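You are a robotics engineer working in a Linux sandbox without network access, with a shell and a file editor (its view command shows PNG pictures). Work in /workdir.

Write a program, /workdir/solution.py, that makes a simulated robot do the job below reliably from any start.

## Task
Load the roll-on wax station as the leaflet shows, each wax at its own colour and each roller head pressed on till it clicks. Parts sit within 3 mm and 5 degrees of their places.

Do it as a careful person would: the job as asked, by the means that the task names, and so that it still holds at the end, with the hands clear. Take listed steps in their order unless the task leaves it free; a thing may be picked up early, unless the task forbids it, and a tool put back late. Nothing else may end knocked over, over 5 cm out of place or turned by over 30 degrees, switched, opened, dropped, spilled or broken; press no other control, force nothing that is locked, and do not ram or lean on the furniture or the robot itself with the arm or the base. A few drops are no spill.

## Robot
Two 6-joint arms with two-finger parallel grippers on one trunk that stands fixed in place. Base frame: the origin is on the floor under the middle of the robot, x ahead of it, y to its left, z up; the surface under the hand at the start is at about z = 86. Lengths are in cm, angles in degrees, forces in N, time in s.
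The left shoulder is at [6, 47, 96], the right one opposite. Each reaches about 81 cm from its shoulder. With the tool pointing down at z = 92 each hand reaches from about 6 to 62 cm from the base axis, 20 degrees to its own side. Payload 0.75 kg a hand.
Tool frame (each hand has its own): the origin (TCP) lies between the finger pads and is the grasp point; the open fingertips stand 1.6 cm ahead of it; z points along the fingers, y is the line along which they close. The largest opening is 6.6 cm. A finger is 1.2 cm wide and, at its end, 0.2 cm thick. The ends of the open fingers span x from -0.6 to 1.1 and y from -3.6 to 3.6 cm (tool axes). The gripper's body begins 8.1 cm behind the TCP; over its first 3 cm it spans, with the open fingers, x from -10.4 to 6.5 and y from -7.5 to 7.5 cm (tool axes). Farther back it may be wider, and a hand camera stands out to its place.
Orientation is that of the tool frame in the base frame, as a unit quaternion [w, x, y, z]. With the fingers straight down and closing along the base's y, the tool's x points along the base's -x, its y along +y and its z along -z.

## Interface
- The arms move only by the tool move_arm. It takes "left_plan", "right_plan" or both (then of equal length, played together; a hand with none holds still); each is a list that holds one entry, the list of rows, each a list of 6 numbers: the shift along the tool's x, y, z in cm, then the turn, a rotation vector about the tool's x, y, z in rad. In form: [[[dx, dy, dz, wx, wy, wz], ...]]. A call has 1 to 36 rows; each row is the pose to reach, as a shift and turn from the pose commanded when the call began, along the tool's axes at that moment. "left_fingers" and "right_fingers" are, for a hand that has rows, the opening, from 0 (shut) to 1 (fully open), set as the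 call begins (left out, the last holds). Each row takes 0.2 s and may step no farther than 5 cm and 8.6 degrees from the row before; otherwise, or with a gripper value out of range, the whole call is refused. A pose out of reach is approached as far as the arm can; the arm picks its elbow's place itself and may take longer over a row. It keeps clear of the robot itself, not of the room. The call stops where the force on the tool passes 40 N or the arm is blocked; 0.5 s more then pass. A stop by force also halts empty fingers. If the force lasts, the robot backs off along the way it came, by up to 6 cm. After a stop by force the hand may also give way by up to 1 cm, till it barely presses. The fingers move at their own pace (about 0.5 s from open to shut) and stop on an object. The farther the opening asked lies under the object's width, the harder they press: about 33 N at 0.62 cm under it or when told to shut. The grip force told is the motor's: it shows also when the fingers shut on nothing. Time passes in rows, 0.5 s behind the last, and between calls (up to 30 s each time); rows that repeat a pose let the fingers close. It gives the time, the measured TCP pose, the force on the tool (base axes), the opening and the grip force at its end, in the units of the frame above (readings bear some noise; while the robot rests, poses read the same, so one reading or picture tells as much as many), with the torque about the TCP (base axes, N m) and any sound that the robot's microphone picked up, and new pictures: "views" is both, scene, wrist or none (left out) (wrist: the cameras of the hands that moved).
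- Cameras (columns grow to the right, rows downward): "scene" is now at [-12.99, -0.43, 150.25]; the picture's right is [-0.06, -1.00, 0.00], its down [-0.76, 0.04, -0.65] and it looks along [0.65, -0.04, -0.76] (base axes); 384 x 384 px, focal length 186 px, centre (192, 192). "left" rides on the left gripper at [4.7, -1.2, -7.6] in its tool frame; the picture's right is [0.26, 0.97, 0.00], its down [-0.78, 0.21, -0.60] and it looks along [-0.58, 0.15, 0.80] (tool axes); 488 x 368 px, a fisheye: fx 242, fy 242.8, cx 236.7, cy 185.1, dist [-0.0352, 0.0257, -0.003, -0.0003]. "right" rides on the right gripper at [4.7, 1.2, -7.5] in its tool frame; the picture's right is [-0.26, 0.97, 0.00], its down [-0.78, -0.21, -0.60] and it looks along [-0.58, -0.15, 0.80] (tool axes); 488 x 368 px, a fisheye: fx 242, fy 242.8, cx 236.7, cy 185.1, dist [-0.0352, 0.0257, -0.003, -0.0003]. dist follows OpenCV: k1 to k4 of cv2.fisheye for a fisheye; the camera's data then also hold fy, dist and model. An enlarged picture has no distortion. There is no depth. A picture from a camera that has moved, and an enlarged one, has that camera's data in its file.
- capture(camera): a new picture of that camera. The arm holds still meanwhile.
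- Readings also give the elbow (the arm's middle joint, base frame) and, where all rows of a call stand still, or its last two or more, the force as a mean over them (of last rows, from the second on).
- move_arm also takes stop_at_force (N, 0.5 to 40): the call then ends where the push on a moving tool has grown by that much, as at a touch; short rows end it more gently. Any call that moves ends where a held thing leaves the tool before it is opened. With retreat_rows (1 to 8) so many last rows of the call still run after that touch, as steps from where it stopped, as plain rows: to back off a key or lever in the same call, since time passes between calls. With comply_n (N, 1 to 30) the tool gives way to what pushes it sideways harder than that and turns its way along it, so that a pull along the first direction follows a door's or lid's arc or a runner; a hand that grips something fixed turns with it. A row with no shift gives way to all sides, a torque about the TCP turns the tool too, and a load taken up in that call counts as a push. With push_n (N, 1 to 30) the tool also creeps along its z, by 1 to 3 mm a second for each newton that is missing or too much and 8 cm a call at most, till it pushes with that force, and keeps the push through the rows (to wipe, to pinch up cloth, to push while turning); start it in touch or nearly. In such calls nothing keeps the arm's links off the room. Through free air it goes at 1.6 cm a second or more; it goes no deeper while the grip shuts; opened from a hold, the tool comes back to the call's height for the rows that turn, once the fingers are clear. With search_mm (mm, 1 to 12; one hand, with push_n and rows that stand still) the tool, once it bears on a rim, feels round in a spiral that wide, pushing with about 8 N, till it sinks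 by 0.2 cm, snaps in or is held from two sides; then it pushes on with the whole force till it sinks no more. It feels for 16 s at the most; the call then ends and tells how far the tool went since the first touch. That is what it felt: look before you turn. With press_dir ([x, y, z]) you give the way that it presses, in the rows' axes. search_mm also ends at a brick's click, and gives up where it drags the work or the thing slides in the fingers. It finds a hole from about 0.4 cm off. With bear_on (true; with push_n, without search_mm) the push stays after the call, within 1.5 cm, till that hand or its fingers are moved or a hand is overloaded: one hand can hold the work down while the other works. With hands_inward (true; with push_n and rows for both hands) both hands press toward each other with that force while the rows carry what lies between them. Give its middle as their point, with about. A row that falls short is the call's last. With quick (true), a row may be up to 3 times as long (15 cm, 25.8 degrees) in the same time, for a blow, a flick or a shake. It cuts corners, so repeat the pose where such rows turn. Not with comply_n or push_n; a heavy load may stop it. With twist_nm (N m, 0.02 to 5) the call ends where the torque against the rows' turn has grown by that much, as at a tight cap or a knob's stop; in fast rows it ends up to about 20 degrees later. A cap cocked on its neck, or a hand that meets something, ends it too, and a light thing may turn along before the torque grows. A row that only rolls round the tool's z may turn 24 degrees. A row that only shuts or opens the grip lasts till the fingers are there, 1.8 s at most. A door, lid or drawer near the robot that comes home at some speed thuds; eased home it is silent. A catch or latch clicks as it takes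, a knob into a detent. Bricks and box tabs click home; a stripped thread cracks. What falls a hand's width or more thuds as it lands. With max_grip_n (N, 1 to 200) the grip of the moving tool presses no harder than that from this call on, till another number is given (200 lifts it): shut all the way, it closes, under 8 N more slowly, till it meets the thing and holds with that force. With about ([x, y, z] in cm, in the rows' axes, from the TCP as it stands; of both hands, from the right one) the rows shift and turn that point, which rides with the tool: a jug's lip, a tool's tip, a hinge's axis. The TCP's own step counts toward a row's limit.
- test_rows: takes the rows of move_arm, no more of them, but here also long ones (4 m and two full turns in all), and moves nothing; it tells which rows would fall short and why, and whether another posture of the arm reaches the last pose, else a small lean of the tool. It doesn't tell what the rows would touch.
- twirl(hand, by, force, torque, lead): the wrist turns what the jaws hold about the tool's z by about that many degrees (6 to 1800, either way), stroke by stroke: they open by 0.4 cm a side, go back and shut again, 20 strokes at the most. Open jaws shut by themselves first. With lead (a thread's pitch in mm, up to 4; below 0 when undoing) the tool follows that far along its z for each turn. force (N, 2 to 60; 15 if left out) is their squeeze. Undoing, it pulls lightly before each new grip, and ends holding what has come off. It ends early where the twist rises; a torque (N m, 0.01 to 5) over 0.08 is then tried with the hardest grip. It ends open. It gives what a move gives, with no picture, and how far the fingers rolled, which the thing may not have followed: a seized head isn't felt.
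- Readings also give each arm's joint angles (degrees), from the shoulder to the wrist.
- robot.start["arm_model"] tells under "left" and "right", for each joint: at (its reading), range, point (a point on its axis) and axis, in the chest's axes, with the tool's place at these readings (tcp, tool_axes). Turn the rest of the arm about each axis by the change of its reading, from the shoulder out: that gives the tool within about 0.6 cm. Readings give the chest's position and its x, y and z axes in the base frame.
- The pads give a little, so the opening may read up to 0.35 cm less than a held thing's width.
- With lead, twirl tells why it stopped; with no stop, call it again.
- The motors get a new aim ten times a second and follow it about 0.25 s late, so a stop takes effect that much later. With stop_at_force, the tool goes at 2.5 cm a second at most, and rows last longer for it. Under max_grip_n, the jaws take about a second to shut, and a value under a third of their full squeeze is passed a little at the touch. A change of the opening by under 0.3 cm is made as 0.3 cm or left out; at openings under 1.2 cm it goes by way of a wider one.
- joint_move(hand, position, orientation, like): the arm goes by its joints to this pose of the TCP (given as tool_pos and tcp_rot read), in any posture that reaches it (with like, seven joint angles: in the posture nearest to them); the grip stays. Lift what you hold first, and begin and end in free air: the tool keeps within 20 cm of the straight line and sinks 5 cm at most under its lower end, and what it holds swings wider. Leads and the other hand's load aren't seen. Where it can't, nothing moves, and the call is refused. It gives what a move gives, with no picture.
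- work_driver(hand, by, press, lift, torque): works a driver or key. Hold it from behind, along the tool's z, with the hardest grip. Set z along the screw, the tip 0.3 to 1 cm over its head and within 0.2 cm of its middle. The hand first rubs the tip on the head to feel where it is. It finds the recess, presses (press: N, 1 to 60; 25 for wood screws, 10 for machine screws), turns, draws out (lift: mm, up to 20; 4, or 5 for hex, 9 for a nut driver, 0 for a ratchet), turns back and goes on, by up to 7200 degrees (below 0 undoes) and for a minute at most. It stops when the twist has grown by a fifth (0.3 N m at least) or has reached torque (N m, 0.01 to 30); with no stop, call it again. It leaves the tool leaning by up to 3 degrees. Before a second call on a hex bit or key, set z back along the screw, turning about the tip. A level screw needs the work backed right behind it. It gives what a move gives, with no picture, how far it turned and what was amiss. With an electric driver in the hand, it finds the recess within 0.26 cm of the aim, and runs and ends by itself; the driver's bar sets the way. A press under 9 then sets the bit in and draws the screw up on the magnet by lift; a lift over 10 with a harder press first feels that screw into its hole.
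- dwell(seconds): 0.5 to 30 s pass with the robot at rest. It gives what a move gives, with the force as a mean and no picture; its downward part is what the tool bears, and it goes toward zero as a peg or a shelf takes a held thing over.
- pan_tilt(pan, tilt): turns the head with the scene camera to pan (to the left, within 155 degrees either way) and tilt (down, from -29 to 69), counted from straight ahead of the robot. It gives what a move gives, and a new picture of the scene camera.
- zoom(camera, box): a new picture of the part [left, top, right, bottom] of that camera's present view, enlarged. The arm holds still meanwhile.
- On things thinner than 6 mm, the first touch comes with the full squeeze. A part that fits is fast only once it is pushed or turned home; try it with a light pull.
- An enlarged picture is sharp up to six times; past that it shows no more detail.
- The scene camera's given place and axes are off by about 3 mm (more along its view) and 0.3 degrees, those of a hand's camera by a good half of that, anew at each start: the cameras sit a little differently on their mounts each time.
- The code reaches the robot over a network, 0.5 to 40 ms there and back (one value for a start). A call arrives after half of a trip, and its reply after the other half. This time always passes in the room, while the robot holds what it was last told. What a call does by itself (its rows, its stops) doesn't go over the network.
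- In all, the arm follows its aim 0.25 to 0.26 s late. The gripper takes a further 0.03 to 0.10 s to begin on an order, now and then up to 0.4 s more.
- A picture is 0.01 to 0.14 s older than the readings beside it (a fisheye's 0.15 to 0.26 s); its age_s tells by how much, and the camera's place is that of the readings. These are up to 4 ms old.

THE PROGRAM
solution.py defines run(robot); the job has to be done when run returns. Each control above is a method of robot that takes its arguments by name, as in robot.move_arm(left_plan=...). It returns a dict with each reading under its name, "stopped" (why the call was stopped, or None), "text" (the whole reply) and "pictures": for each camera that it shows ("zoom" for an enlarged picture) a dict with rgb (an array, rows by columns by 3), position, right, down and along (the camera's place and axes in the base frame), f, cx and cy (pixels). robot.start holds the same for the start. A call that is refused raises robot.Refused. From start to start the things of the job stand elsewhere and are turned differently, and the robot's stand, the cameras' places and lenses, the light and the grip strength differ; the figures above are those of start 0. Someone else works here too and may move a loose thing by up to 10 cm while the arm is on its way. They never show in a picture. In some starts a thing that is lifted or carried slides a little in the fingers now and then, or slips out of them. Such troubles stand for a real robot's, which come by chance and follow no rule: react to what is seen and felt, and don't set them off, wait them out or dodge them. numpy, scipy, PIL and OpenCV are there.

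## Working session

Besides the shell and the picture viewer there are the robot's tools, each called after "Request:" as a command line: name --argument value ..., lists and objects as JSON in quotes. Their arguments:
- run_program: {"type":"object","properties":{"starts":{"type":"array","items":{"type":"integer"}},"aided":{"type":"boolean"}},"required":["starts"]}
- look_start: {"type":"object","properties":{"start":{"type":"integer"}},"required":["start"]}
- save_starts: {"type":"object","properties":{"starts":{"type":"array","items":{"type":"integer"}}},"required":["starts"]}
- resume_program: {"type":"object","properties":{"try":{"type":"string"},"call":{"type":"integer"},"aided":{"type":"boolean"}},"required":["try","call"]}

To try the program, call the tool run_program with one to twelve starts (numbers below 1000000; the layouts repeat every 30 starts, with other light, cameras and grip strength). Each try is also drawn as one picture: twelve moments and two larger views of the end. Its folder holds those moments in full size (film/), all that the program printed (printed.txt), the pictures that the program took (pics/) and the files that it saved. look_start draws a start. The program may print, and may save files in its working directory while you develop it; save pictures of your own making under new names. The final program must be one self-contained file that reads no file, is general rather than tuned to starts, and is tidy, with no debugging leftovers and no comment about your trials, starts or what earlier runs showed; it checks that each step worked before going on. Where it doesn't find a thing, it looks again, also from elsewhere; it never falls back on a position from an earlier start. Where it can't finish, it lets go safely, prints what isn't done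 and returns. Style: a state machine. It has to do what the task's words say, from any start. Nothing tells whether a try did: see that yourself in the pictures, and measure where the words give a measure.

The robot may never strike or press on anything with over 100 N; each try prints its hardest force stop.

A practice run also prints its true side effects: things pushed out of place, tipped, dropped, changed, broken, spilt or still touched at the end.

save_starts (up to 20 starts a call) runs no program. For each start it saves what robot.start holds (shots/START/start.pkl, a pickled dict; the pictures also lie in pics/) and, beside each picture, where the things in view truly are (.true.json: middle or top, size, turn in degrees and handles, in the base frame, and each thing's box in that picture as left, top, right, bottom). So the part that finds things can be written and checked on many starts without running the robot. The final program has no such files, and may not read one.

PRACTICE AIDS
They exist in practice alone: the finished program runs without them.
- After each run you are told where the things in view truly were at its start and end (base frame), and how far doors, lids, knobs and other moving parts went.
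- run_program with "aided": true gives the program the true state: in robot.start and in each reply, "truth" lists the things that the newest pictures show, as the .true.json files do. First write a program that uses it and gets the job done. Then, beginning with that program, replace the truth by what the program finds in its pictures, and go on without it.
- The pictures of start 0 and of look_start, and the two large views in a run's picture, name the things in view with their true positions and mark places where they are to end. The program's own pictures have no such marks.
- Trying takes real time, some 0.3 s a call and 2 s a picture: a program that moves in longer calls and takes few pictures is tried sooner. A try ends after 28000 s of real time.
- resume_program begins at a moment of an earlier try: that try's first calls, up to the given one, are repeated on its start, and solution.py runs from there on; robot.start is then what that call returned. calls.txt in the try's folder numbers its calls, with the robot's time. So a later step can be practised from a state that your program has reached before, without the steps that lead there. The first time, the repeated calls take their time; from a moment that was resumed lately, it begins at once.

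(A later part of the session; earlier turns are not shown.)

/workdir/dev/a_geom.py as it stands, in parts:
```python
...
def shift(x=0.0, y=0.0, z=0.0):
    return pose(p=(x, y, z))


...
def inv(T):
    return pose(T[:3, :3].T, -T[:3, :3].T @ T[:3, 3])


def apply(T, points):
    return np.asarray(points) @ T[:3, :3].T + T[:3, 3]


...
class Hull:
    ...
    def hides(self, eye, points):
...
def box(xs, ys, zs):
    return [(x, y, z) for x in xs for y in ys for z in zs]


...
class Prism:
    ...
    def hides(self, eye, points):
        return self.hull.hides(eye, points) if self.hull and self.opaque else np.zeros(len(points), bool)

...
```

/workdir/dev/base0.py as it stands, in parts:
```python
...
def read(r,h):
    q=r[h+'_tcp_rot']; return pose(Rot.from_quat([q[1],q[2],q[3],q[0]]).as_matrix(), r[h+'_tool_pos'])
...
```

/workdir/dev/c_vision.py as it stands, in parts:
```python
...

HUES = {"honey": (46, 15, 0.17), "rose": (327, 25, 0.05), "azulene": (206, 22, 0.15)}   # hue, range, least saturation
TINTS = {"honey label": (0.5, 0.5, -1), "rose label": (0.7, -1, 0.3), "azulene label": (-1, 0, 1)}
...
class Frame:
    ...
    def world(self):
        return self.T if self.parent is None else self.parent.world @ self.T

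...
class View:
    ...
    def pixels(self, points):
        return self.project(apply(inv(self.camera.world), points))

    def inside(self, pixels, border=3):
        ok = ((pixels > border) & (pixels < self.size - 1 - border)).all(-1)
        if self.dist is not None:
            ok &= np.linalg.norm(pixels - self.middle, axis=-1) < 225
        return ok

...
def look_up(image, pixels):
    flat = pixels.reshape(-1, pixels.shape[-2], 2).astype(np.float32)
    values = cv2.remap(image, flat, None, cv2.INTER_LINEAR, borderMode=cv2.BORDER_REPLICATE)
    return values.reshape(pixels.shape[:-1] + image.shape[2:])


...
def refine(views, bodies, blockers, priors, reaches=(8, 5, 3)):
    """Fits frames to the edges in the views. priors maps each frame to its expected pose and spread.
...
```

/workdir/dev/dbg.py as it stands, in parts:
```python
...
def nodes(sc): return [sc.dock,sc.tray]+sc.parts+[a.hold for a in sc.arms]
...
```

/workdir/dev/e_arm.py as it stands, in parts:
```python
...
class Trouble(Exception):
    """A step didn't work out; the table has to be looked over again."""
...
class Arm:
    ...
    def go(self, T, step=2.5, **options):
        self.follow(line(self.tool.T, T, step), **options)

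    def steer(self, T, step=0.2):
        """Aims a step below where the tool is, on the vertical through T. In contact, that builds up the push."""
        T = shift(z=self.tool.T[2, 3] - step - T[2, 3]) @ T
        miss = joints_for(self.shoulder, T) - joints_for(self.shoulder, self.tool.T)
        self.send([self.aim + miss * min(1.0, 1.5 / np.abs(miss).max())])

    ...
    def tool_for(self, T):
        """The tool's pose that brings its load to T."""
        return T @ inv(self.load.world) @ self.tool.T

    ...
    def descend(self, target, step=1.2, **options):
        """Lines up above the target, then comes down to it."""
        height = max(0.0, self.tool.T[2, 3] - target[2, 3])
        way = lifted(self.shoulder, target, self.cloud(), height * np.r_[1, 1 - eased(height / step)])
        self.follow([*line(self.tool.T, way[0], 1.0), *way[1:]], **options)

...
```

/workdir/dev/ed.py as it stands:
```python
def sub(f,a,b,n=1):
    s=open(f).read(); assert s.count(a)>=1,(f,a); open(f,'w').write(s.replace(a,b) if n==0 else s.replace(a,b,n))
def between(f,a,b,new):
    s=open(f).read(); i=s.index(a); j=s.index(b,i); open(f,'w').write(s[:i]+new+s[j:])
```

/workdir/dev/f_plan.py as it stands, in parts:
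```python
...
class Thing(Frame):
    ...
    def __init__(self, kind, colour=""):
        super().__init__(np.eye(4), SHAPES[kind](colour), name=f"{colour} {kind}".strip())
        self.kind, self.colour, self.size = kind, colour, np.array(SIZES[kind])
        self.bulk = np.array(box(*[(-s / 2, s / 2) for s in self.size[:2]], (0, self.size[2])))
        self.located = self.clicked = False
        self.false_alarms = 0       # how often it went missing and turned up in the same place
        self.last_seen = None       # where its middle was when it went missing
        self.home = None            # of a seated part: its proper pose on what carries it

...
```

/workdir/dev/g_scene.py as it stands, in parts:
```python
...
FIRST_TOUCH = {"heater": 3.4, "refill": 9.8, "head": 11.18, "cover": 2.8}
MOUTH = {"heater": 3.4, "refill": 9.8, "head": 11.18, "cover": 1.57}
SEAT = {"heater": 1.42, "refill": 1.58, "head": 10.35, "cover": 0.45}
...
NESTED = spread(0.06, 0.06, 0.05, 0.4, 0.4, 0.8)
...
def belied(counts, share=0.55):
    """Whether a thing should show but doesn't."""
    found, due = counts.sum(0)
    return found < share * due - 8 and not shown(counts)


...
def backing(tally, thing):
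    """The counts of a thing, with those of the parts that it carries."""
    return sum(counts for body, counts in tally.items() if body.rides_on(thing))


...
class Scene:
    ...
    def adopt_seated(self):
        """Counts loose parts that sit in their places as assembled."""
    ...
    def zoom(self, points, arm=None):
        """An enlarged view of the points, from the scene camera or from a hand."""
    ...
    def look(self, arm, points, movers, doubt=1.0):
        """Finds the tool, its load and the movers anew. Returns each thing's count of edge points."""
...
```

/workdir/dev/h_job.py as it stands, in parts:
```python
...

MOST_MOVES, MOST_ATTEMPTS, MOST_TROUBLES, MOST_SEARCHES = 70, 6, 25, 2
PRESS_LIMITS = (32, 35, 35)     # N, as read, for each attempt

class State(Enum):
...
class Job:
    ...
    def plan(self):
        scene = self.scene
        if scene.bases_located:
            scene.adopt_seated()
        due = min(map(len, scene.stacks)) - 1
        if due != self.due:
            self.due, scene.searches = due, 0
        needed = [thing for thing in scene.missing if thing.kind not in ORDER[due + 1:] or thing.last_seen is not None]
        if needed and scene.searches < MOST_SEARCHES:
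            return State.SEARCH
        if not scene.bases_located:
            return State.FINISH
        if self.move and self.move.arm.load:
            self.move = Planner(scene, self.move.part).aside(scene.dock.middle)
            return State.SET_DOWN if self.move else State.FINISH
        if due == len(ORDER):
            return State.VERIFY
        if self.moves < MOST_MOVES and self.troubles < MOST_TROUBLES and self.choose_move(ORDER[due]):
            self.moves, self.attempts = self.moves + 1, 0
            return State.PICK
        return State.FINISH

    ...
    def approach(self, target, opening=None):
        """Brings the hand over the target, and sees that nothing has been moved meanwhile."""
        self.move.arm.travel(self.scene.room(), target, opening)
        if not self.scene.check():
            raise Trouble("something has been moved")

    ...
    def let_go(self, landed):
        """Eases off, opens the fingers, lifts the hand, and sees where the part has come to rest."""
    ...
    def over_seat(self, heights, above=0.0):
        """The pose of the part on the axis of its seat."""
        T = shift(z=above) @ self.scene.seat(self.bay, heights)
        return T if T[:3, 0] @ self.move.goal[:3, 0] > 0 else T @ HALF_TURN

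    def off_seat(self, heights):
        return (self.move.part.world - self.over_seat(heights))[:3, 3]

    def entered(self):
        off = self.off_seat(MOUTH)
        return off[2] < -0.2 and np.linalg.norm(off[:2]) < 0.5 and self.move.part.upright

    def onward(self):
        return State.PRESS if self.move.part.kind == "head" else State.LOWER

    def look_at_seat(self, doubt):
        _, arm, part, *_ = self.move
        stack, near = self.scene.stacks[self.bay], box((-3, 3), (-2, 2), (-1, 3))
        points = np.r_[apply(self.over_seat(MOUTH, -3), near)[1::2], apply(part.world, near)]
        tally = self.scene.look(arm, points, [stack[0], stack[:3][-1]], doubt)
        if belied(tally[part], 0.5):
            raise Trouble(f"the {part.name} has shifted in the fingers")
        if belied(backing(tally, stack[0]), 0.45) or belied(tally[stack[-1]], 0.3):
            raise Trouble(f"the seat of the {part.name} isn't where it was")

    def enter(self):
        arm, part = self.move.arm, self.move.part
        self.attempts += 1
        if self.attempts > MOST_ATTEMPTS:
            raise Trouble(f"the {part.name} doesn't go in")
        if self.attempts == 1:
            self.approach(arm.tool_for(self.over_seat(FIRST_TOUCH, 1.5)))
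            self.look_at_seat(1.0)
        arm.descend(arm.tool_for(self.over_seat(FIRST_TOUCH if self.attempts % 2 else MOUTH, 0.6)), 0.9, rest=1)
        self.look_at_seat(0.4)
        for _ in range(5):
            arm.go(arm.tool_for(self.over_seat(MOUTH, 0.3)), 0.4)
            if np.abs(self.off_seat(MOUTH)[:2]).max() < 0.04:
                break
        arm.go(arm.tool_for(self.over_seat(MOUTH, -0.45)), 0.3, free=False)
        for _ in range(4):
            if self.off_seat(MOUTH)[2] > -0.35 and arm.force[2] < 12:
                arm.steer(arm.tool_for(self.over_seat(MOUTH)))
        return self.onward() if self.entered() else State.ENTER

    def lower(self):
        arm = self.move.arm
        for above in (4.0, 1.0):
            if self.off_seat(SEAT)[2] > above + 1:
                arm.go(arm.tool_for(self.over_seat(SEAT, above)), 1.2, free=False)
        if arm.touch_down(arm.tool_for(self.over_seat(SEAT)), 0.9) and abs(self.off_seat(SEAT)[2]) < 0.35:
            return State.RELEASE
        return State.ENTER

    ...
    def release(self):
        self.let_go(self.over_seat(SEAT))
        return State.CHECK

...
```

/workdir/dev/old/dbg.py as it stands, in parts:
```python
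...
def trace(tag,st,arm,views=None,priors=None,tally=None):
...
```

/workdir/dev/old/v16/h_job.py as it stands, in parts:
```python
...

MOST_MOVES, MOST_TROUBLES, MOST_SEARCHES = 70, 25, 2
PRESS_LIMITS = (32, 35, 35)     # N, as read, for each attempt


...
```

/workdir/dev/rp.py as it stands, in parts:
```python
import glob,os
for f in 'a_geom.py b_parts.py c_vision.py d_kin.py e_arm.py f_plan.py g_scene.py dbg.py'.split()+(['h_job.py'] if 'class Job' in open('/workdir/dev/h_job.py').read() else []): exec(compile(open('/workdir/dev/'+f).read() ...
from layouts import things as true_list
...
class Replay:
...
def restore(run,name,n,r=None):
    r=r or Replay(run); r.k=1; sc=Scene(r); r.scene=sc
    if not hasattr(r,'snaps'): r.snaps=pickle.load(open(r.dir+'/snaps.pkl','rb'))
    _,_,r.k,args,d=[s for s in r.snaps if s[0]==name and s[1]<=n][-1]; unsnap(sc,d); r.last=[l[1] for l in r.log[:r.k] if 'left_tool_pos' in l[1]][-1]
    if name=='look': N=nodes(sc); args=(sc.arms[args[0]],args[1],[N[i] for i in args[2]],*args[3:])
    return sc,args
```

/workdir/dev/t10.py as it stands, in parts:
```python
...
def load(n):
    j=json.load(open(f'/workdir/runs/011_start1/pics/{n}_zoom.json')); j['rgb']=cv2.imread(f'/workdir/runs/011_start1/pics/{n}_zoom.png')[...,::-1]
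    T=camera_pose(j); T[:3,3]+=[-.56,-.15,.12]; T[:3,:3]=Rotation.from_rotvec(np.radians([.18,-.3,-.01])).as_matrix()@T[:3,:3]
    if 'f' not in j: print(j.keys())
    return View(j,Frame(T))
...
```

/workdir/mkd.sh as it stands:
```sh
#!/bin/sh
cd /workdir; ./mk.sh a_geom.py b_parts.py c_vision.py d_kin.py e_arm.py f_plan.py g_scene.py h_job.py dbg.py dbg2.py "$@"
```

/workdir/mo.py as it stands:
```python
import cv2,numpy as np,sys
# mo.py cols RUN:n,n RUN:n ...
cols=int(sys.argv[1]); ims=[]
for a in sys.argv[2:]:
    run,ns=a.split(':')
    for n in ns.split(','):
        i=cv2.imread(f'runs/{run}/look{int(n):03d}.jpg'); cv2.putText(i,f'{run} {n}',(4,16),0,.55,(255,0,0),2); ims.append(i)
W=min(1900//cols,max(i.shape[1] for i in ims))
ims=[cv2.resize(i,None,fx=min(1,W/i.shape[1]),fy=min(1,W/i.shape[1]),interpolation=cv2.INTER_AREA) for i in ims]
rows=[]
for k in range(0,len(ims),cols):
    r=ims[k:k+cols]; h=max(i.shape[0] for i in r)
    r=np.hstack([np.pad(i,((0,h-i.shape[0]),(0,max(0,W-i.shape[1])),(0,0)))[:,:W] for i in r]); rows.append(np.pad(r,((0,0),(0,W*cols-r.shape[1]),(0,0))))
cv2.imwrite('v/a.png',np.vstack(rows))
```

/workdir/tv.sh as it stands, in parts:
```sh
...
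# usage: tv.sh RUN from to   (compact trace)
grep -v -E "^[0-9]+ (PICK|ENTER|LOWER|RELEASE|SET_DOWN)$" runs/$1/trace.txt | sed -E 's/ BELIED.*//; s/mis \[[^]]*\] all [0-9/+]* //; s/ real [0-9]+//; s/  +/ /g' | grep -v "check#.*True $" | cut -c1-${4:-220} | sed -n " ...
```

View /workdir/v/a.png

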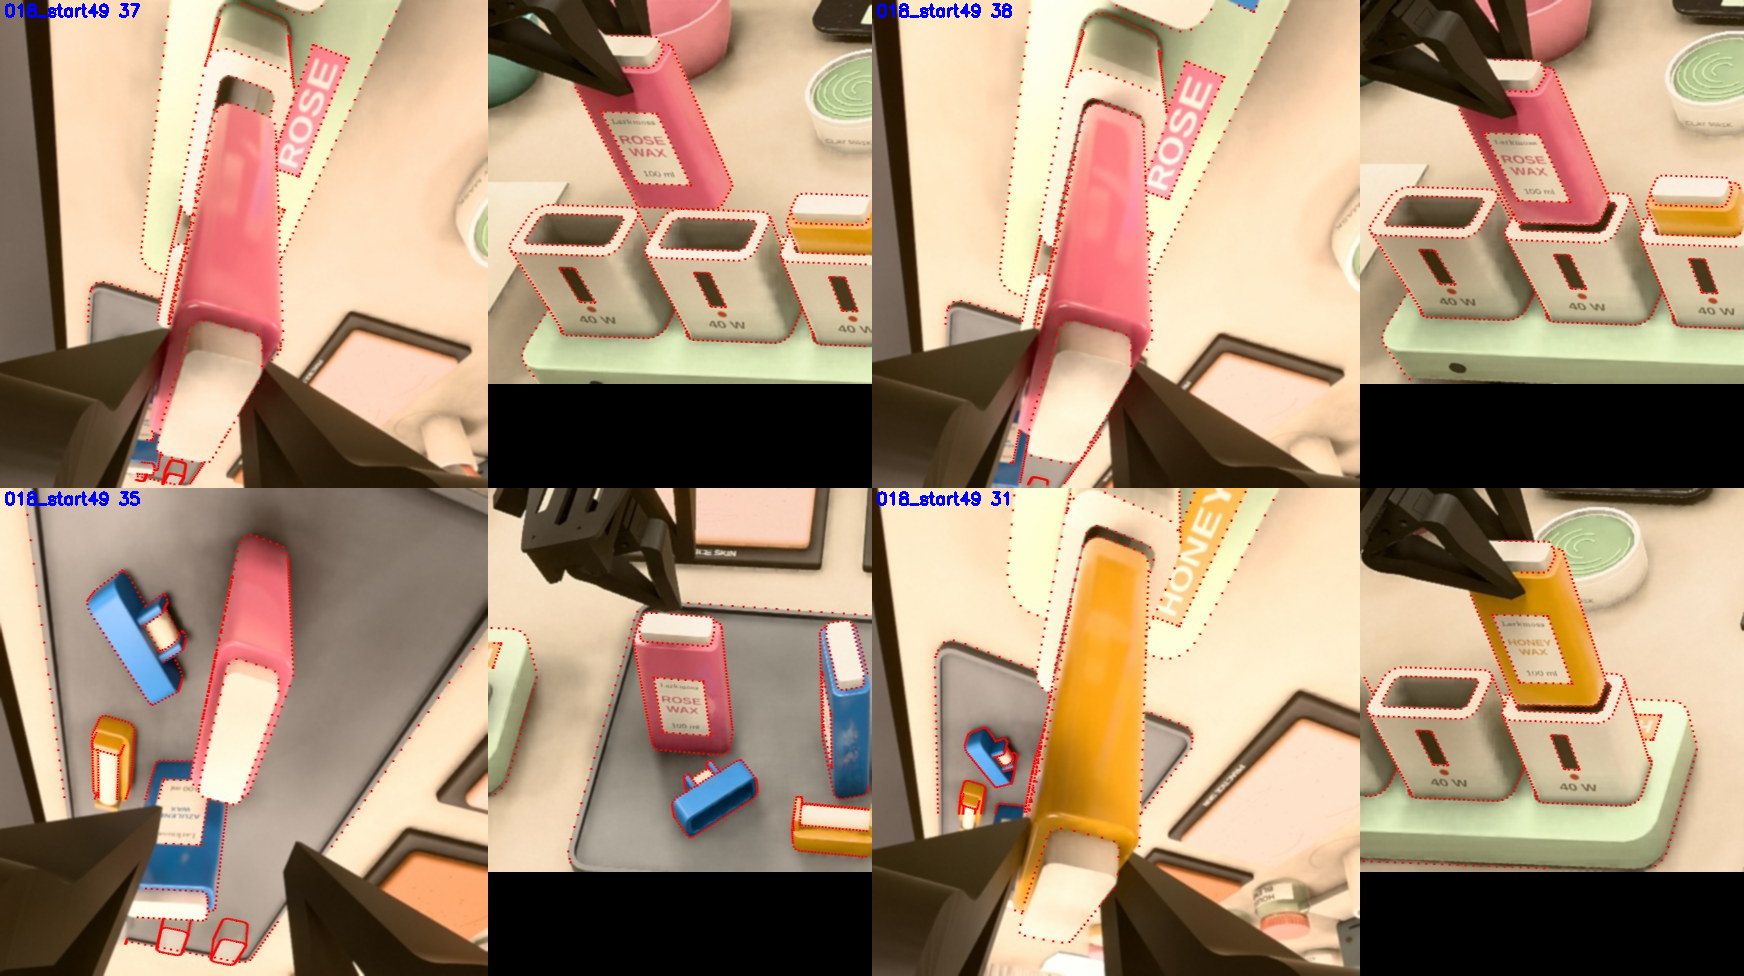

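```bash
cd /workdir/dev; cat > w6.py <<'E'
exec(open('rp.py').read())
rows=[]
for d in sorted(glob.glob('/workdir/runs/01[678]_*')):
    run=os.path.basename(d); r=Replay(run); r.snaps=pickle.load(open(r.dir+'/snaps.pkl','rb'))
    for s,nx in zip(r.snaps,r.snaps[1:]):
        if s[0]!='look': continue
        li=s[4]['arms'][s[3][0]][4]; idx=li if li is not None else s[3][2][0] if s[3][2] else None
        if idx not in (2,3,4): continue
        sc,args=restore(None,'look',s[1],r); arm=args[0]; part=nodes(sc)[idx]
        for cam,v in ((arm.side,sc.zoom(args[1],arm)),('scene',sc.zoom(args[1]))):
            eye=apply(inv(part.world),v.camera.world[:3,3])
            P=box([np.sign(eye[0])*2.48],[-.3,0,.3],np.linspace(1,9.5,12)) if cam!='scene' else box([-1.8,1.8],[np.sign(eye[1])*1.09],np.linspace(1,9.5,12))
            P=apply(part.world,P); ok=v.inside(v.pixels(P))
            for f in v.in_the_way+[t for t in sc.things if t is not part]: ok&=~f.hides(v.camera.world[:3,3],P)
            if ok.sum()<10: continue
            c=look_up(v.rgb,v.pixels(P[ok])); px=v.rgb[::4,::4].reshape(-1,3)
            rows.append((run,cam,part.colour,c,px))
pickle.dump(rows,open('/tmp/hues.pkl','wb')); print(len(rows))
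E
OMP_NUM_THREADS=1 python3 w6.py; cat > w7.py <<'E'
import pickle,numpy as np,cv2,collections
rows=pickle.load(open('/tmp/hues.pkl','rb'))
def hsv(c): return cv2.cvtColor((c/255).astype(np.float32)[None],cv2.COLOR_RGB2HSV)[0]
def gains(px):
    ok=(px.max(1)<245)&(px.max(1)>60)&(np.ptp(px,axis=1)<.35*px.max(1))
    g=np.median(px[ok]/px[ok].mean(1,keepdims=True),0); return g
for name,bal in (('raw',lambda px:1),('grey',gains)):
  for col,mid in (('honey',46),('rose',327),('azulene',206)):
    H=[];S=[]
    for run,cam,c,cs,px in rows:
        if c==col: h=hsv(cs/bal(px)); H.append(mid+np.median((h[:,0]-mid+180)%360-180)); S.append(np.median(h[:,1]))
    print(name,col,len(H),np.percentile(H,[0,1,5,50,95,99,100]).round(0),np.percentile(S,[0,1,50,100]).round(2))
G=collections.defaultdict(list)
for run,cam,c,cs,px in rows: g=gains(px); G[run,cam].append(g[0]/g[2])
print(sorted((round(float(np.median(v)),2),k[0][4:],k[1][0]) for k,v in G.items())[::6],max((np.median(v),k) for k,v in G.items()))
E
python3 w7.py
```

```text
1053
raw honey 309 [33. 34. 35. 40. 42. 43. 48.] [0.47 0.57 0.86 0.99]
raw rose 487 [341. 343. 346. 357. 363. 388. 395.] [0.14 0.2  0.49 0.59]
raw azulene 257 [203. 203. 204. 208. 212. 216. 306.] [0.08 0.19 0.66 0.94]
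grey honey 309 [33. 36. 38. 41. 44. 46. 54.] [0.44 0.49 0.85 0.99]
grey rose 487 [286. 310. 337. 343. 348. 351. 389.] [0.05 0.07 0.45 0.56]
grey azulene 257 [206. 206. 207. 210. 215. 217. 245.] [0.13 0.25 0.7  0.95]
[(0.91, 'start12', 's'), (1.01, 'start8', 'r'), (1.04, 'start8', 'l'), (1.07, 'start1', 'l'), (1.09, 'start2', 'r'), (1.11, 'start48', 'r'), (1.12, 'start8', 's'), (1.14, 'start3', 'l'), (1.16, 'start2', 'l'), (1.17, 'start16', 'l'), (1.18, 'start41', 's'), (1.22, 'start14', 's'), (1.24, 'start31', 'l'), (1.26, 'start17', 'l')] (np.float32(1.3262385), ('018_start49', 'left'))
```

```bash
cd /workdir/dev; cat > w8.py <<'E'
exec(open('rp.py').read())
def hsv(c): return cv2.cvtColor((c/255).astype(np.float32)[None],cv2.COLOR_RGB2HSV)[0]
def gains(rgb):
    px=rgb.reshape(-1,3).astype(np.float32); ok=(px.max(1)<245)&(px.max(1)>60)&(np.ptp(px,axis=1)<.35*px.max(1))
    return np.median(px[ok]/px[ok].mean(1,keepdims=True),0)
import collections
D=collections.defaultdict(list); BG=[]
for d in sorted(glob.glob('/workdir/runs/01[678]_*')):
    run=os.path.basename(d); r=Replay(run); r.snaps=pickle.load(open(r.dir+'/snaps.pkl','rb')); G={c:gains(p['rgb']) for c,p in r.start['pictures'].items()}; seen=collections.Counter()
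    for s in r.snaps:
        if s[0]!='look': continue
        li=s[4]['arms'][s[3][0]][4]; idx=li if li is not None else s[3][2][0] if s[3][2] else None
        if idx not in (2,3,4,8,9,10) or seen[idx]>5: continue
        seen[idx]+=1
        sc,args=restore(None,'look',s[1],r); arm=args[0]; part=nodes(sc)[idx]; zs=np.linspace(1,9.5,12) if idx<5 else np.linspace(.4,1.2,6)
        for cam,v in ((arm.side,sc.zoom(args[1],arm)),('scene',sc.zoom(args[1]))):
            eye=apply(inv(part.world),v.camera.world[:3,3])
            P=box([np.sign(eye[0])*2.48],[-.3,0,.3],zs) if cam!='scene' else box([-1.8,1.8],[np.sign(eye[1])*1.09],zs)
            P=apply(part.world,P); ok=v.inside(v.pixels(P))
            for f in v.in_the_way+[t for t in sc.things if t is not part]: ok&=~f.hides(v.camera.world[:3,3],P)
            if ok.sum()<10: continue
            c=look_up(v.rgb,v.pixels(P[ok])); mid=HUES[part.colour][0]
            for name,g in(('raw',1),('bal',G[cam])):
                h=hsv(c/g)
                if np.median(h[:,1])>.2: D[part.name,name].append(mid+np.median((h[:,0]-mid+180)%360-180))
    BG.append((run[4:],[round(float(g[0]/g[2]),2) for g in G.values()]))
for k,v in sorted(D.items()): print(k,len(v),np.percentile(v,[0,1,5,50,95,99,100]).round(0))
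print(BG[-12:])
E
OMP_NUM_THREADS=1 python3 w8.py
```

```text
('azulene head', 'bal') 181 [206 206 207 210 215 217 218]
('azulene head', 'raw') 177 [133 189 204 208 213 214 215]
('azulene refill', 'bal') 235 [204 205 206 210 214 216 217]
('azulene refill', 'raw') 234 [203 203 204 208 212 214 215]
('honey head', 'bal') 185 [30 32 35 42 44 47 54]
('honey head', 'raw') 187 [29 31 34 40 43 45 50]
('honey refill', 'bal') 280 [36 36 38 42 43 45 54]
('honey refill', 'raw') 280 [33 34 35 40 42 44 48]
('rose head', 'bal') 178 [317 327 334 343 349 353 356]
('rose head', 'raw') 179 [342 342 343 350 357 359 375]
('rose refill', 'bal') 197 [320 333 337 344 350 352 353]
('rose refill', 'raw') 199 [341 342 344 351 359 366 374]
[('start31', [1.2, 1.25, 1.2]), ('start33', [1.11, 1.16, 1.19]), ('start35', [1.13, 1.1, 1.24]), ('start38', [1.08, 1.1, 1.09]), ('start40', [1.14, 1.19, 1.02]), ('start41', [1.17, 1.22, 1.18]), ('start42', [1.11, 1.19, 1.18]), ('start45', [1.03, 1.13, 1.1]), ('start46', [1.08, 1.11, 1.08]), ('start47', [1.16, 1.14, 1.18]), ('start48', [1.24, 1.16, 1.23]), ('start49', [1.22, 1.25, 1.3])]
```

```bash
cd /workdir/dev; cat > w9.py <<'E'
exec(open('rp.py').read())
import collections
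W=[(327,25,.05),(338,28,.05),(344,28,.05),(342,28,.12)]; out=[]
for run in sys.argv[1:]:
    r=Replay(run); r.snaps=pickle.load(open(r.dir+'/snaps.pkl','rb')); seen=collections.Counter()
    for s,nx in zip(r.snaps,r.snaps[1:]):
        if s[0]!='look': continue
        li=s[4]['arms'][s[3][0]][4]; idx=li if li is not None else s[3][2][0] if s[3][2] else None
        if idx not in (3,9) or seen[idx]>6: continue
        seen[idx]+=1; row=[]
        sc,args=restore(None,'look',s[1],r); V=[sc.zoom(args[1],args[0]),sc.zoom(args[1])]
        sc,args=restore(None,'look',s[1],r); sc.look(*args); part=nodes(sc)[idx]; arm=args[0]
        for v,c in zip(V,(arm.camera,sc.camera)): v.camera=c; v.in_the_way=[f for a in sc.arms for f in [a.tool,*a.fingers,*a.links]]
        for w in W:
            HUES['rose']=w; T=part.T.copy()
            for v in V: v.maps={}
            c=refine(V,[part],sc.things,{part:(T,NESTED)},(3,))[part]; part.T=T; row.append(c.sum(0)[0]/max(1,c.sum(0)[1]))
        HUES['rose']=W[1]; out.append(row)
    o=np.array(out[-sum(seen.values()):]); print(run,o.mean(0).round(2),o.min(0).round(2),flush=True)
E
sed -i 's/"rose": (327, 25, 0.05)/"rose": (338, 28, 0.05)/' c_vision.py
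export OMP_NUM_THREADS=1; python3 w9.py 018_start49 018_start48 018_start31 018_start45 016_start12 > /tmp/a.txt & python3 w9.py 018_start41 018_start46 017_start8 016_start14 018_start40; wait; cat /tmp/a.txt
```

```text
018_start41 [.72 .83 .81 .82] [.5 .72 .72 .72]
018_start46 [.84 .85 .84 .84] [.76 .72 .72 .73]
017_start8 [.82 .84 .84 .84] [.7 .7 .7 .7]
016_start14 [.7 .81 .8 .8] [.44 .69 .69 .69]
018_start40 [.85 .84 .84 .84] [.76 .73 .72 .72]
018_start49 [.56 .82 .83 .83] [.43 .79 .79 .8]
018_start48 [.77 .84 .83 .83] [.53 .71 .7 .71]
018_start31 [.7 .81 .82 .83] [.55 .72 .72 .73]
018_start45 [.86 .84 .84 .86] [.76 .74 .74 .74]
016_start12 [.74 .83 .83 .84] [.43 .71 .7 .71]
```

```bash
cd /workdir; for s in 33 40 46; do echo == $s; grep -n -B7 -A4 "TROUBLE" runs/018_start$s/trace.txt | sed -E 's/mis \[[^]]*\] //; s/ real [0-9]+//; s/  +/ /g' | cut -c1-250; done | head -80
```

```text
== 33
258-718 go [.18 .01 -.07 0 -.51 -.45] F [2.6 -.4 11.2] w 2.12
259-719 steer [.1 .04 -.1 .06 -.66 .11] F [4.1 -1.9 16.2] w 2.12
260-719 ENTER
261-721 look#95 l all 310/520+495/723 | dock [.01 -.01 .02][-.1 -.2 -0] 72/103+99/114 | refill [.02 .07 .04][-.6 .1 1] 16/21+17/44 | tool [-.01 -.01 -.04][.1 -0 .1] 22/73+26/69 | hold [-.02 0 .01][-.1 -.2 .1] 93/133+37/77
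262-726 go [.09 .02 -.08 .09 -.26 .29] F [4 -1.2 11.1] w 2.12
263-726 steer [.08 .04 -.11 .24 -.74 .15] F [6.7 -2.2 17.4] w 2.12
264-726 ENTER
265:726 TROUBLE Trouble("the honey head doesn't go in")
266-726 RECOVER
267-735 check#96 True hhead:9/25 ahead:178/264
268-735 SET_DOWN
269-742 check#97 True 
--
298-787 go [.02 -.04 -.9 -.24 -.26 .09] F [3.2 -1.2 2.6] w 2.12
299-791 look#106 l all 740/1018+721/866 | head [-.02 .01 -0][.7 -.5 -.5] 130/165+81/119 | tool [.11 .03 .01][.1 -0 .1] 45/93+64/96
300-791 check#107 True hhead:82/119 ahead:138/208
301-791 MOVE cover [46.29 -20.44 87.66] right to [33.28 -.64 86.4] tilt 20 w 2.8 cost 5.0 call 591
302-791 PICK
303-810 LOST cover [46.29 -20.44 87.66]
304-810 check#108 False hhead:98/142 rhead:94/135 ahead:137/208 ccove:25/133
305:810 TROUBLE Trouble('something has been moved')
306-810 RECOVER
307-824 check#109 True hhead:98/142 rhead:94/135 ahead:136/208
308-824 SEARCH
309-826 find#110 ('refill', 'heater') missing []
== 40
200-527 look#68 l all 312/449+765/879 | refill [-.02 0 .1][.3 -.3 -.7] 53/69+53/56 | tool [-.06 -.02 -.01][0 .4 -.4] 49/92+77/96
201-527 check#69 True arefi:65/101
202-527 MOVE azulene head [36.55 8.66 87.77] left final [46.96 23.91 99.32] tilt 20 w 2.2 cost 1.7 call 381
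203-527 PICK
204-542 check#70 True ccove:95/138
205-542 look#71 l all 422/553+491/524 | head [-.02 .04 .03][-0 0 -.2] 109/143+128/138 | tool [-.07 -.08 -.02][-.4 -0 .2] 45/93+45/45
206-547 LOST azulene head [36.51 8.64 87.81]
207:547 TROUBLE Trouble('missed the azulene head')
208-547 RECOVER
209-560 check#72 True 
210-560 SEARCH
211-561 find#73 ('refill', 'heater') missing []
== 46
210-528 go [.07 .03 -.87 .19 -.32 .04] F [1.3 -1.1 .7] w 2.11
211-532 look#76 l all 446/647+693/843 | head [.13 -.09 -.02][.4 1.4 -.2] 127/163+75/122 | tool [.01 .11 .17][.2 -.1 .3] 49/92+53/79
212-532 check#77 True hhead:51/119 rhead:87/136 ahead:120/174
213-532 MOVE cover [28.24 -17.34 87.66] left final [34.5 27.49 99.85] tilt 40 w 2.8 cost 3.5 call 404
214-532 PICK
215-547 LOST cover [28.24 -17.34 87.66]
216-547 check#78 False ccove:12/89
217:547 TROUBLE Trouble('something has been moved')
218-547 RECOVER
219-564 check#79 True hhead:61/142 rhead:87/136 ahead:119/174
220-564 SEARCH
221-565 find#80 ('refill', 'heater') missing []
--
269-693 ENTER
270-704 check#100 True arefi:15/24 hhead:59/142 rhead:93/136 ahead:12/173 ccove:44/86
271-704 look#101 l all 751/1323+919/1314 | dock [.04 -.04 .04][-.2 -0 0] 177/200+129/134 | refill [-.02 .01 .1][0 0 -.3] 9/16+15/15 | tool [-.01 .05 .04][.2 -0 -.1] 27/95+11/77 | hold [-.04 .04 .04][-.3 -.2 -.2] 72/86+75/86 BELIED cover 66/137+0/0
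272-707 look#102 l all 698/1199+1008/1384 | dock [0 -.01 .05][-.2 -0 0] 160/169+175/180 | refill [-.02 .01 .06][-0 0 .2] 11/29+14/15 | tool [.02 .02 .02][0 -0 0] 25/95+41/79 | hold [.01 -.02 0][-.1 .2 .1] 69/82+77/85
273-712 go [.21 -.07 -.12 0 -.32 -.09] F [4.7 .8 13.6] w 2.73
274-712 ENTER
275-713 look#103 l all 637/1090+1005/1377 | dock [-.02 .01 .03][-.3 0 -0] 141/160+240/245 | refill [-.04 -.01 .03][-.1 .1 .3] 4/16+10/15 | tool [0 -.02 -.01][-0 .1 0] 33/95+22/77 | hold [-.01 .01 -.01][.1 -0 .1] 71/79+77/85
276:713 TROUBLE Trouble("the seat of the cover isn't where it was")
277-713 RECOVER
278-723 check#104 True arefi:14/24 hhead:61/142 rhead:91/136 ahead:29/230
279-723 SET_DOWN
280-731 check#105 True 
```

```bash
cd /workdir; awk '$1>=655 && $1<=726' runs/018_start33/trace.txt | grep -v check | sed -E 's/mis \[[^]]*\] all [0-9/+]* //; s/ real [0-9]+//; s/  +/ /g; s/\| dock[^|]*//' | cut -c1-230; awk '$1>=560 && $1<=600' runs/018_start40/trace.txt | grep -E "FOUND|MOVE" | cut -c1-150; python3 mo.py 2 018_start33:91,93 018_start40:71 018_start46:103
```

```text
657 look#84 l | head [-.06 .19 0][0 -0 -2.8] 144/166+0/0 | tool [-.17 -.02 .21][-0 -0 -.2] 47/87+0/0
657 MOVE honey head [31.39 1.82 87.8] left final [39.52 38.63 99.35] tilt 20 w 2.2 cost 3.2 call 465
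657 PICK
665 look#87 l | head [.19 -.37 .03][-0 .2 -.8] 143/165+124/136 | tool [.06 -.07 .04][.2 -.2 .9] 41/93+41/41
670 ENTER
685 look#89 l | refill [.03 .03 .11][-.2 -.1 -.3] 33/41+55/63 | tool [-.15 -.02 .04][.2 .7 -.1] 26/70+4/73 | hold [.11 -.01 .07][-.4 -1.1 -.2] 79/130+66/75
688 look#90 l | refill [.02 .04 .08][-.3 -.2 -.5] 14/21+41/44 | tool [.03 -.02 -.05][.1 -.1 0] 21/71+0/62 | hold [-.06 .01 .03][0 -.4 .2] 89/131+64/72
694 go [.06 .01 -.19 .21 -.42 -.14] F [3.3 -2.4 13.4] w 2.12
694 ENTER
696 look#91 l | refill [.01 .01 .07][0 -.1 -.4] 24/36+20/45 | tool [.04 .02 -.16][.2 -.2 .1] 18/71+0/66 | hold [-.03 .01 .04][.1 -.6 -.1] 85/130+35/73
700 go [.16 -.11 -.12 -.22 -.68 -.3] F [4.5 -4.1 13.8] w 2.12
700 ENTER
701 look#92 l | refill [-0 .05 .05][-.3 -.2 0] 30/35+18/45 | tool [-.03 -.04 -.06][-0 0 .1] 21/73+22/66 | hold [-.04 .01 .06][-.1 -1.3 .3] 89/132+30/75
707 go [.06 -.04 -.11 .12 -.41 .05] F [5.2 -2.7 11.7] w 2.12
708 steer [.08 -.08 -.12 -.08 -.71 -.07] F [5.6 -3.3 14.9] w 2.12
708 ENTER
709 look#93 l | refill [.02 .05 .03][-.3 0 .9] 28/36+17/44 | tool [-.01 -.07 -.02][-.1 .2 .1] 22/73+20/70 | hold [-.02 0 .02][0 -.6 .2] 91/132+33/76
714 go [.24 .03 -.09 .21 -.4 .1] F [6 -3.6 15.3] w 2.12
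714 ENTER
715 look#94 l | refill [.02 .08 .06][-.5 -0 1] 31/36+18/44 | tool [.01 .05 -.04][.3 -0 .3] 25/73+20/67 | hold [-.01 -0 .01][.2 -.4 .2] 92/133+33/76
718 go [.18 .01 -.07 0 -.51 -.45] F [2.6 -.4 11.2] w 2.12
719 steer [.1 .04 -.1 .06 -.66 .11] F [4.1 -1.9 16.2] w 2.12
719 ENTER
721 look#95 l | refill [.02 .07 .04][-.6 .1 1] 16/21+17/44 | tool [-.01 -.01 -.04][.1 -0 .1] 22/73+26/69 | hold [-.02 0 .01][-.1 -.2 .1] 93/133+37/77
726 go [.09 .02 -.08 .09 -.26 .29] F [4 -1.2 11.1] w 2.12
726 steer [.08 .04 -.11 .24 -.74 .15] F [6.7 -2.2 17.4] w 2.12
726 ENTER
726 TROUBLE Trouble("the honey head doesn't go in")
726 RECOVER
580   FOUND azulene head [42.53 10.89 87.8] up [0 -0 1]
580 MOVE azulene head [42.53 10.89 87.8] left final [46.96 23.91 99.32] tilt 10 w 2.2 cost 2.2 call 406 real 870
```

View /workdir/v/a.png

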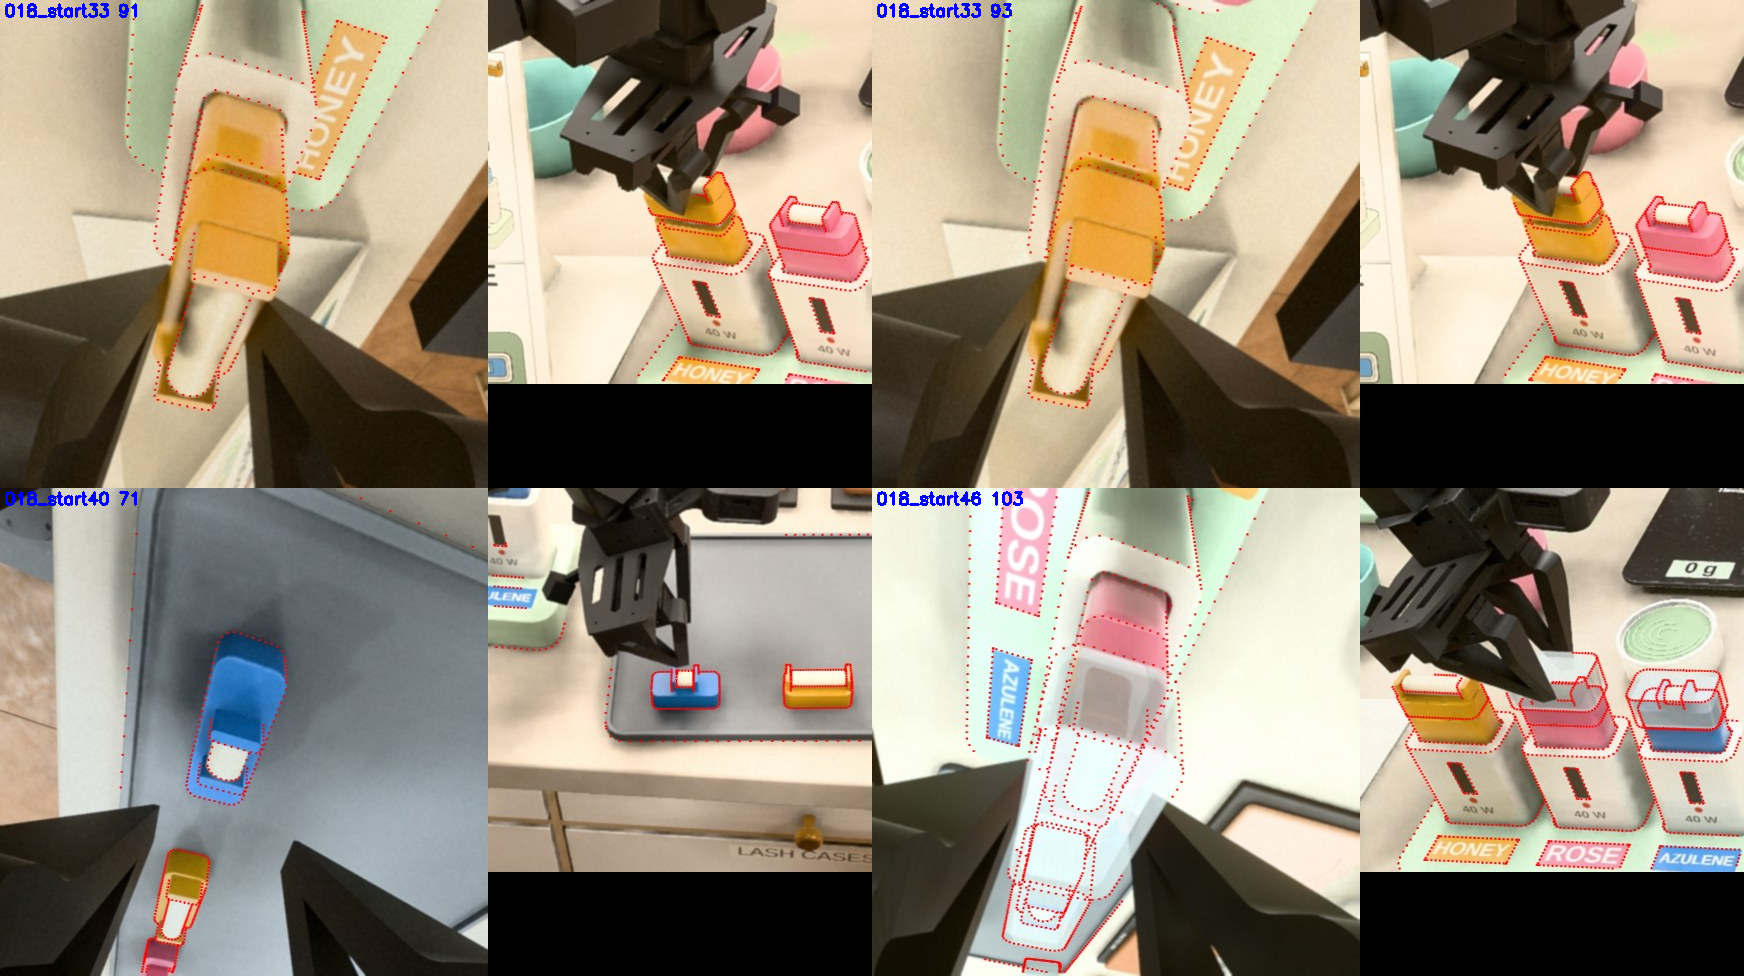

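```bash
cd /workdir/dev; python3 - <<'E'
from ed import *
sub('c_vision.py','"rose": (338, 28, 0.05)','"rose": (340, 28, 0.05)')
sub('h_job.py','''        if belied(tally[part], 0.5):
            raise Trouble(f"the {part.name} has shifted in the fingers")
        if belied(backing(tally, stack[0]), 0.45) or belied(tally[stack[-1]], 0.3):
            raise Trouble(f"the seat of the {part.name} isn't where it was")
''','''        shares = [(tally[part], 0.5), (backing(tally, stack[0]), 0.45), (tally[stack[-1]], 0 if stack[-1].clicked else 0.3)]
        if any(belied(counts, share * part.strictness) for counts, share in shares):
            part.false_alarms += 1
            raise Trouble(f"the {part.name} or its seat isn't where it should be")
''')
sub('h_job.py','''        scene.adopt_seated()
        for thing in scene.things:
            thing.false_alarms = 0
''','''        scene.adopt_seated()
''')
sub('h_job.py','''        self.let_go(self.over_seat(SEAT))
''','''        for thing in self.scene.things:
            thing.false_alarms = 0
        self.let_go(self.over_seat(SEAT))
''')
sub('f_plan.py','''# how often it went missing and turned up in the same place''','''# how often it has seemed out of place in vain''')
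sub('h_job.py','''MOST_MOVES, MOST_ATTEMPTS, MOST_TROUBLES, MOST_SEARCHES = 70, 6, 25, 2
''','''MOST_MOVES, MOST_TROUBLES, MOST_SEARCHES = 70, 25, 2
AIMS = ((0, 0), (0, 0), (0, 0.1), (0, -0.1), (0.12, 0), (-0.12, 0))     # off a seat's middle, for each attempt
''')
between('h_job.py','''        self.attempts += 1
        if self.attempts > MOST''','''    def lower''','''        if self.attempts == len(AIMS):
            raise Trouble(f"the {part.name} doesn't go in")
        aim, self.attempts = shift(*AIMS[self.attempts]), self.attempts + 1
        if self.attempts == 1:
            self.approach(arm.tool_for(self.over_seat(FIRST_TOUCH, 1.5)))
            self.look_at_seat(1.0)
        arm.descend(arm.tool_for(self.over_seat(FIRST_TOUCH if self.attempts % 2 else MOUTH, 0.6)), 0.9, rest=1)
        self.look_at_seat(0.4)
        mouth = self.over_seat(MOUTH) @ aim
        for _ in range(5):
            arm.go(arm.tool_for(shift(z=0.3) @ mouth), 0.4)
            if np.abs(part.world - mouth)[:2, 3].max() < 0.04:
                break
        arm.go(arm.tool_for(shift(z=-0.45) @ mouth), 0.3, free=False)
        for _ in range(4):
            if self.off_seat(MOUTH)[2] > -0.35 and arm.force[2] < 12:
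                arm.steer(arm.tool_for(mouth))
        return self.onward() if self.entered() else State.ENTER

''')
E
cd ..; python3 - <<'E'
import re,glob,collections
C=collections.Counter()
for f in glob.glob('runs/01[678]*/trace.txt'):
    if 'start49' in f: continue
    kind=None;n=0
    for l in list(open(f))+['0 MOVE heater']:
        m=re.match(r'\d+ MOVE (?:\w+ )?(heater|refill|head|cover)',l)
        if m:
            if n: C[kind,n]+=1
            kind,n=m[1],0
        if re.match(r'\d+ ENTER$',l): n+=1
print(sorted(C.items()))
E
python3 stats.py 018_start3 018_start40 018_start41 018_start42 018_start45 018_start46 018_start47 018_start48 | cut -c1-260
```

```text
[(('cover', 1), 74), (('cover', 2), 4), (('cover', 4), 2), (('head', 1), 66), (('head', 2), 11), (('head', 3), 1), (('head', 4), 1), (('head', 5), 1), (('head', 7), 1), (('heater', 1), 83), (('heater', 2), 4), (('refill', 1), 84), (('refill', 2), 1)]
018_start42 look#42 refill ENTER .04 .04 .51 -.4 -1.1 -.7 115/170+146/160
018_start45 look#33 heater SET_DOWN .01 .13 .66 -.2 -.8 .7 139/171+118/124
018_start48 look#67 refill SET_DOWN .28 .06 -1.12 1.2 -.5 .3 100/166+133/138
heat [(0.07, 'start31', '#8', '14/320'), (0.09, 'start31', '#16', '23/330'), (0.1, 'start35', '#25', '5/131'), (0.13, 'start42', '#15', '12/154')]
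dock [(0.59, 'start38', '#37', '184/328'), (0.59, 'start41', '#143', '125/224'), (0.6, 'start41', '#69', '171/299'), (0.61, 'start31', '#16', '73/133')]
cove [(0.22, 'start46', '#118', '18/119'), (0.22, 'start46', '#78', '12/89'), (0.25, 'start33', '#108', '25/133'), (0.27, 'start31', '#126', '12/75')]
refi [(0.1, 'start45', '#59', '8/156'), (0.15, 'start35', '#59', '12/136'), (0.23, 'start40', '#58', '29/159'), (0.23, 'start42', '#48', '29/159')]
head [(0.04, 'start31', '#113', '3/260'), (0.05, 'start31', '#111', '4/260'), (0.05, 'start31', '#116', '5/260'), (0.05, 'start31', '#119', '4/260')]
tray [(0.72, 'start47', '#120', '113/169'), (0.75, 'start47', '#141', '111/159'), (0.75, 'start47', '#92', '121/173'), (0.79, 'start47', '#85', '51/75')]
force before snap [19, 22, 16, 21, 18, 16, 20, 16, 19, 22, 20, 20, 18, 22, 23, 21, 17, 19, 13, 15, 20, 18, 20, 21, 18, 20, 24, 18, 19, 24, 24, 22, 23]
looks in ENTER [(('cover', 1), 7), (('cover', 2), 34), (('head', 0), 1), (('head', 1), 15), (('head', 2), 34), (('heater', 1), 2), (('heater', 2), 33), (('refill', 1), 1), (('refill', 2), 33)]
('PICK', 'cover') 66 [0.68 0.72 0.74 0.76] 0.95
('PICK', 'head') 59 [0.74 0.78 0.78 0.78] 0.87
('PICK', 'heater') 69 [0.87 0.91 0.94 0.94] 0.97
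('PICK', 'refill') 48 [0.58 0.71 0.78 0.79] 0.89
('RELEASE', 'cover') 36 [0.62 0.65 0.66 0.66] 0.85
('RELEASE', 'head') 33 [0.69 0.7  0.7  0.7 ] 0.74
('RELEASE', 'heater') 33 [0.89 0.9  0.9  0.92] 0.96
('RELEASE', 'refill') 33 [0.62 0.65 0.69 0.71] 0.83
('SET_DOWN', 'cover') 30 [0.86 0.88 0.88 0.88] 0.93
('SET_DOWN', 'head') 21 [0.74 0.79 0.81 0.83] 0.94
('SET_DOWN', 'heater') 16 [0.88 0.9  0.93 0.94] 0.95
('SET_DOWN', 'refill') 15 [0.86 0.86 0.87 0.88] 0.89
('hold', 'cover') 105 [0.67 0.69 0.7  0.71] 0.87
('hold', 'head') 106 [0.57 0.58 0.59 0.6 ] 0.81
('hold', 'heater') 89 [0.71 0.79 0.83 0.84] 0.92
('hold', 'refill') 87 [0.51 0.52 0.52 0.55] 0.8
```

```bash
cd /workdir; ./mkd.sh
```

```text
(no output)
```

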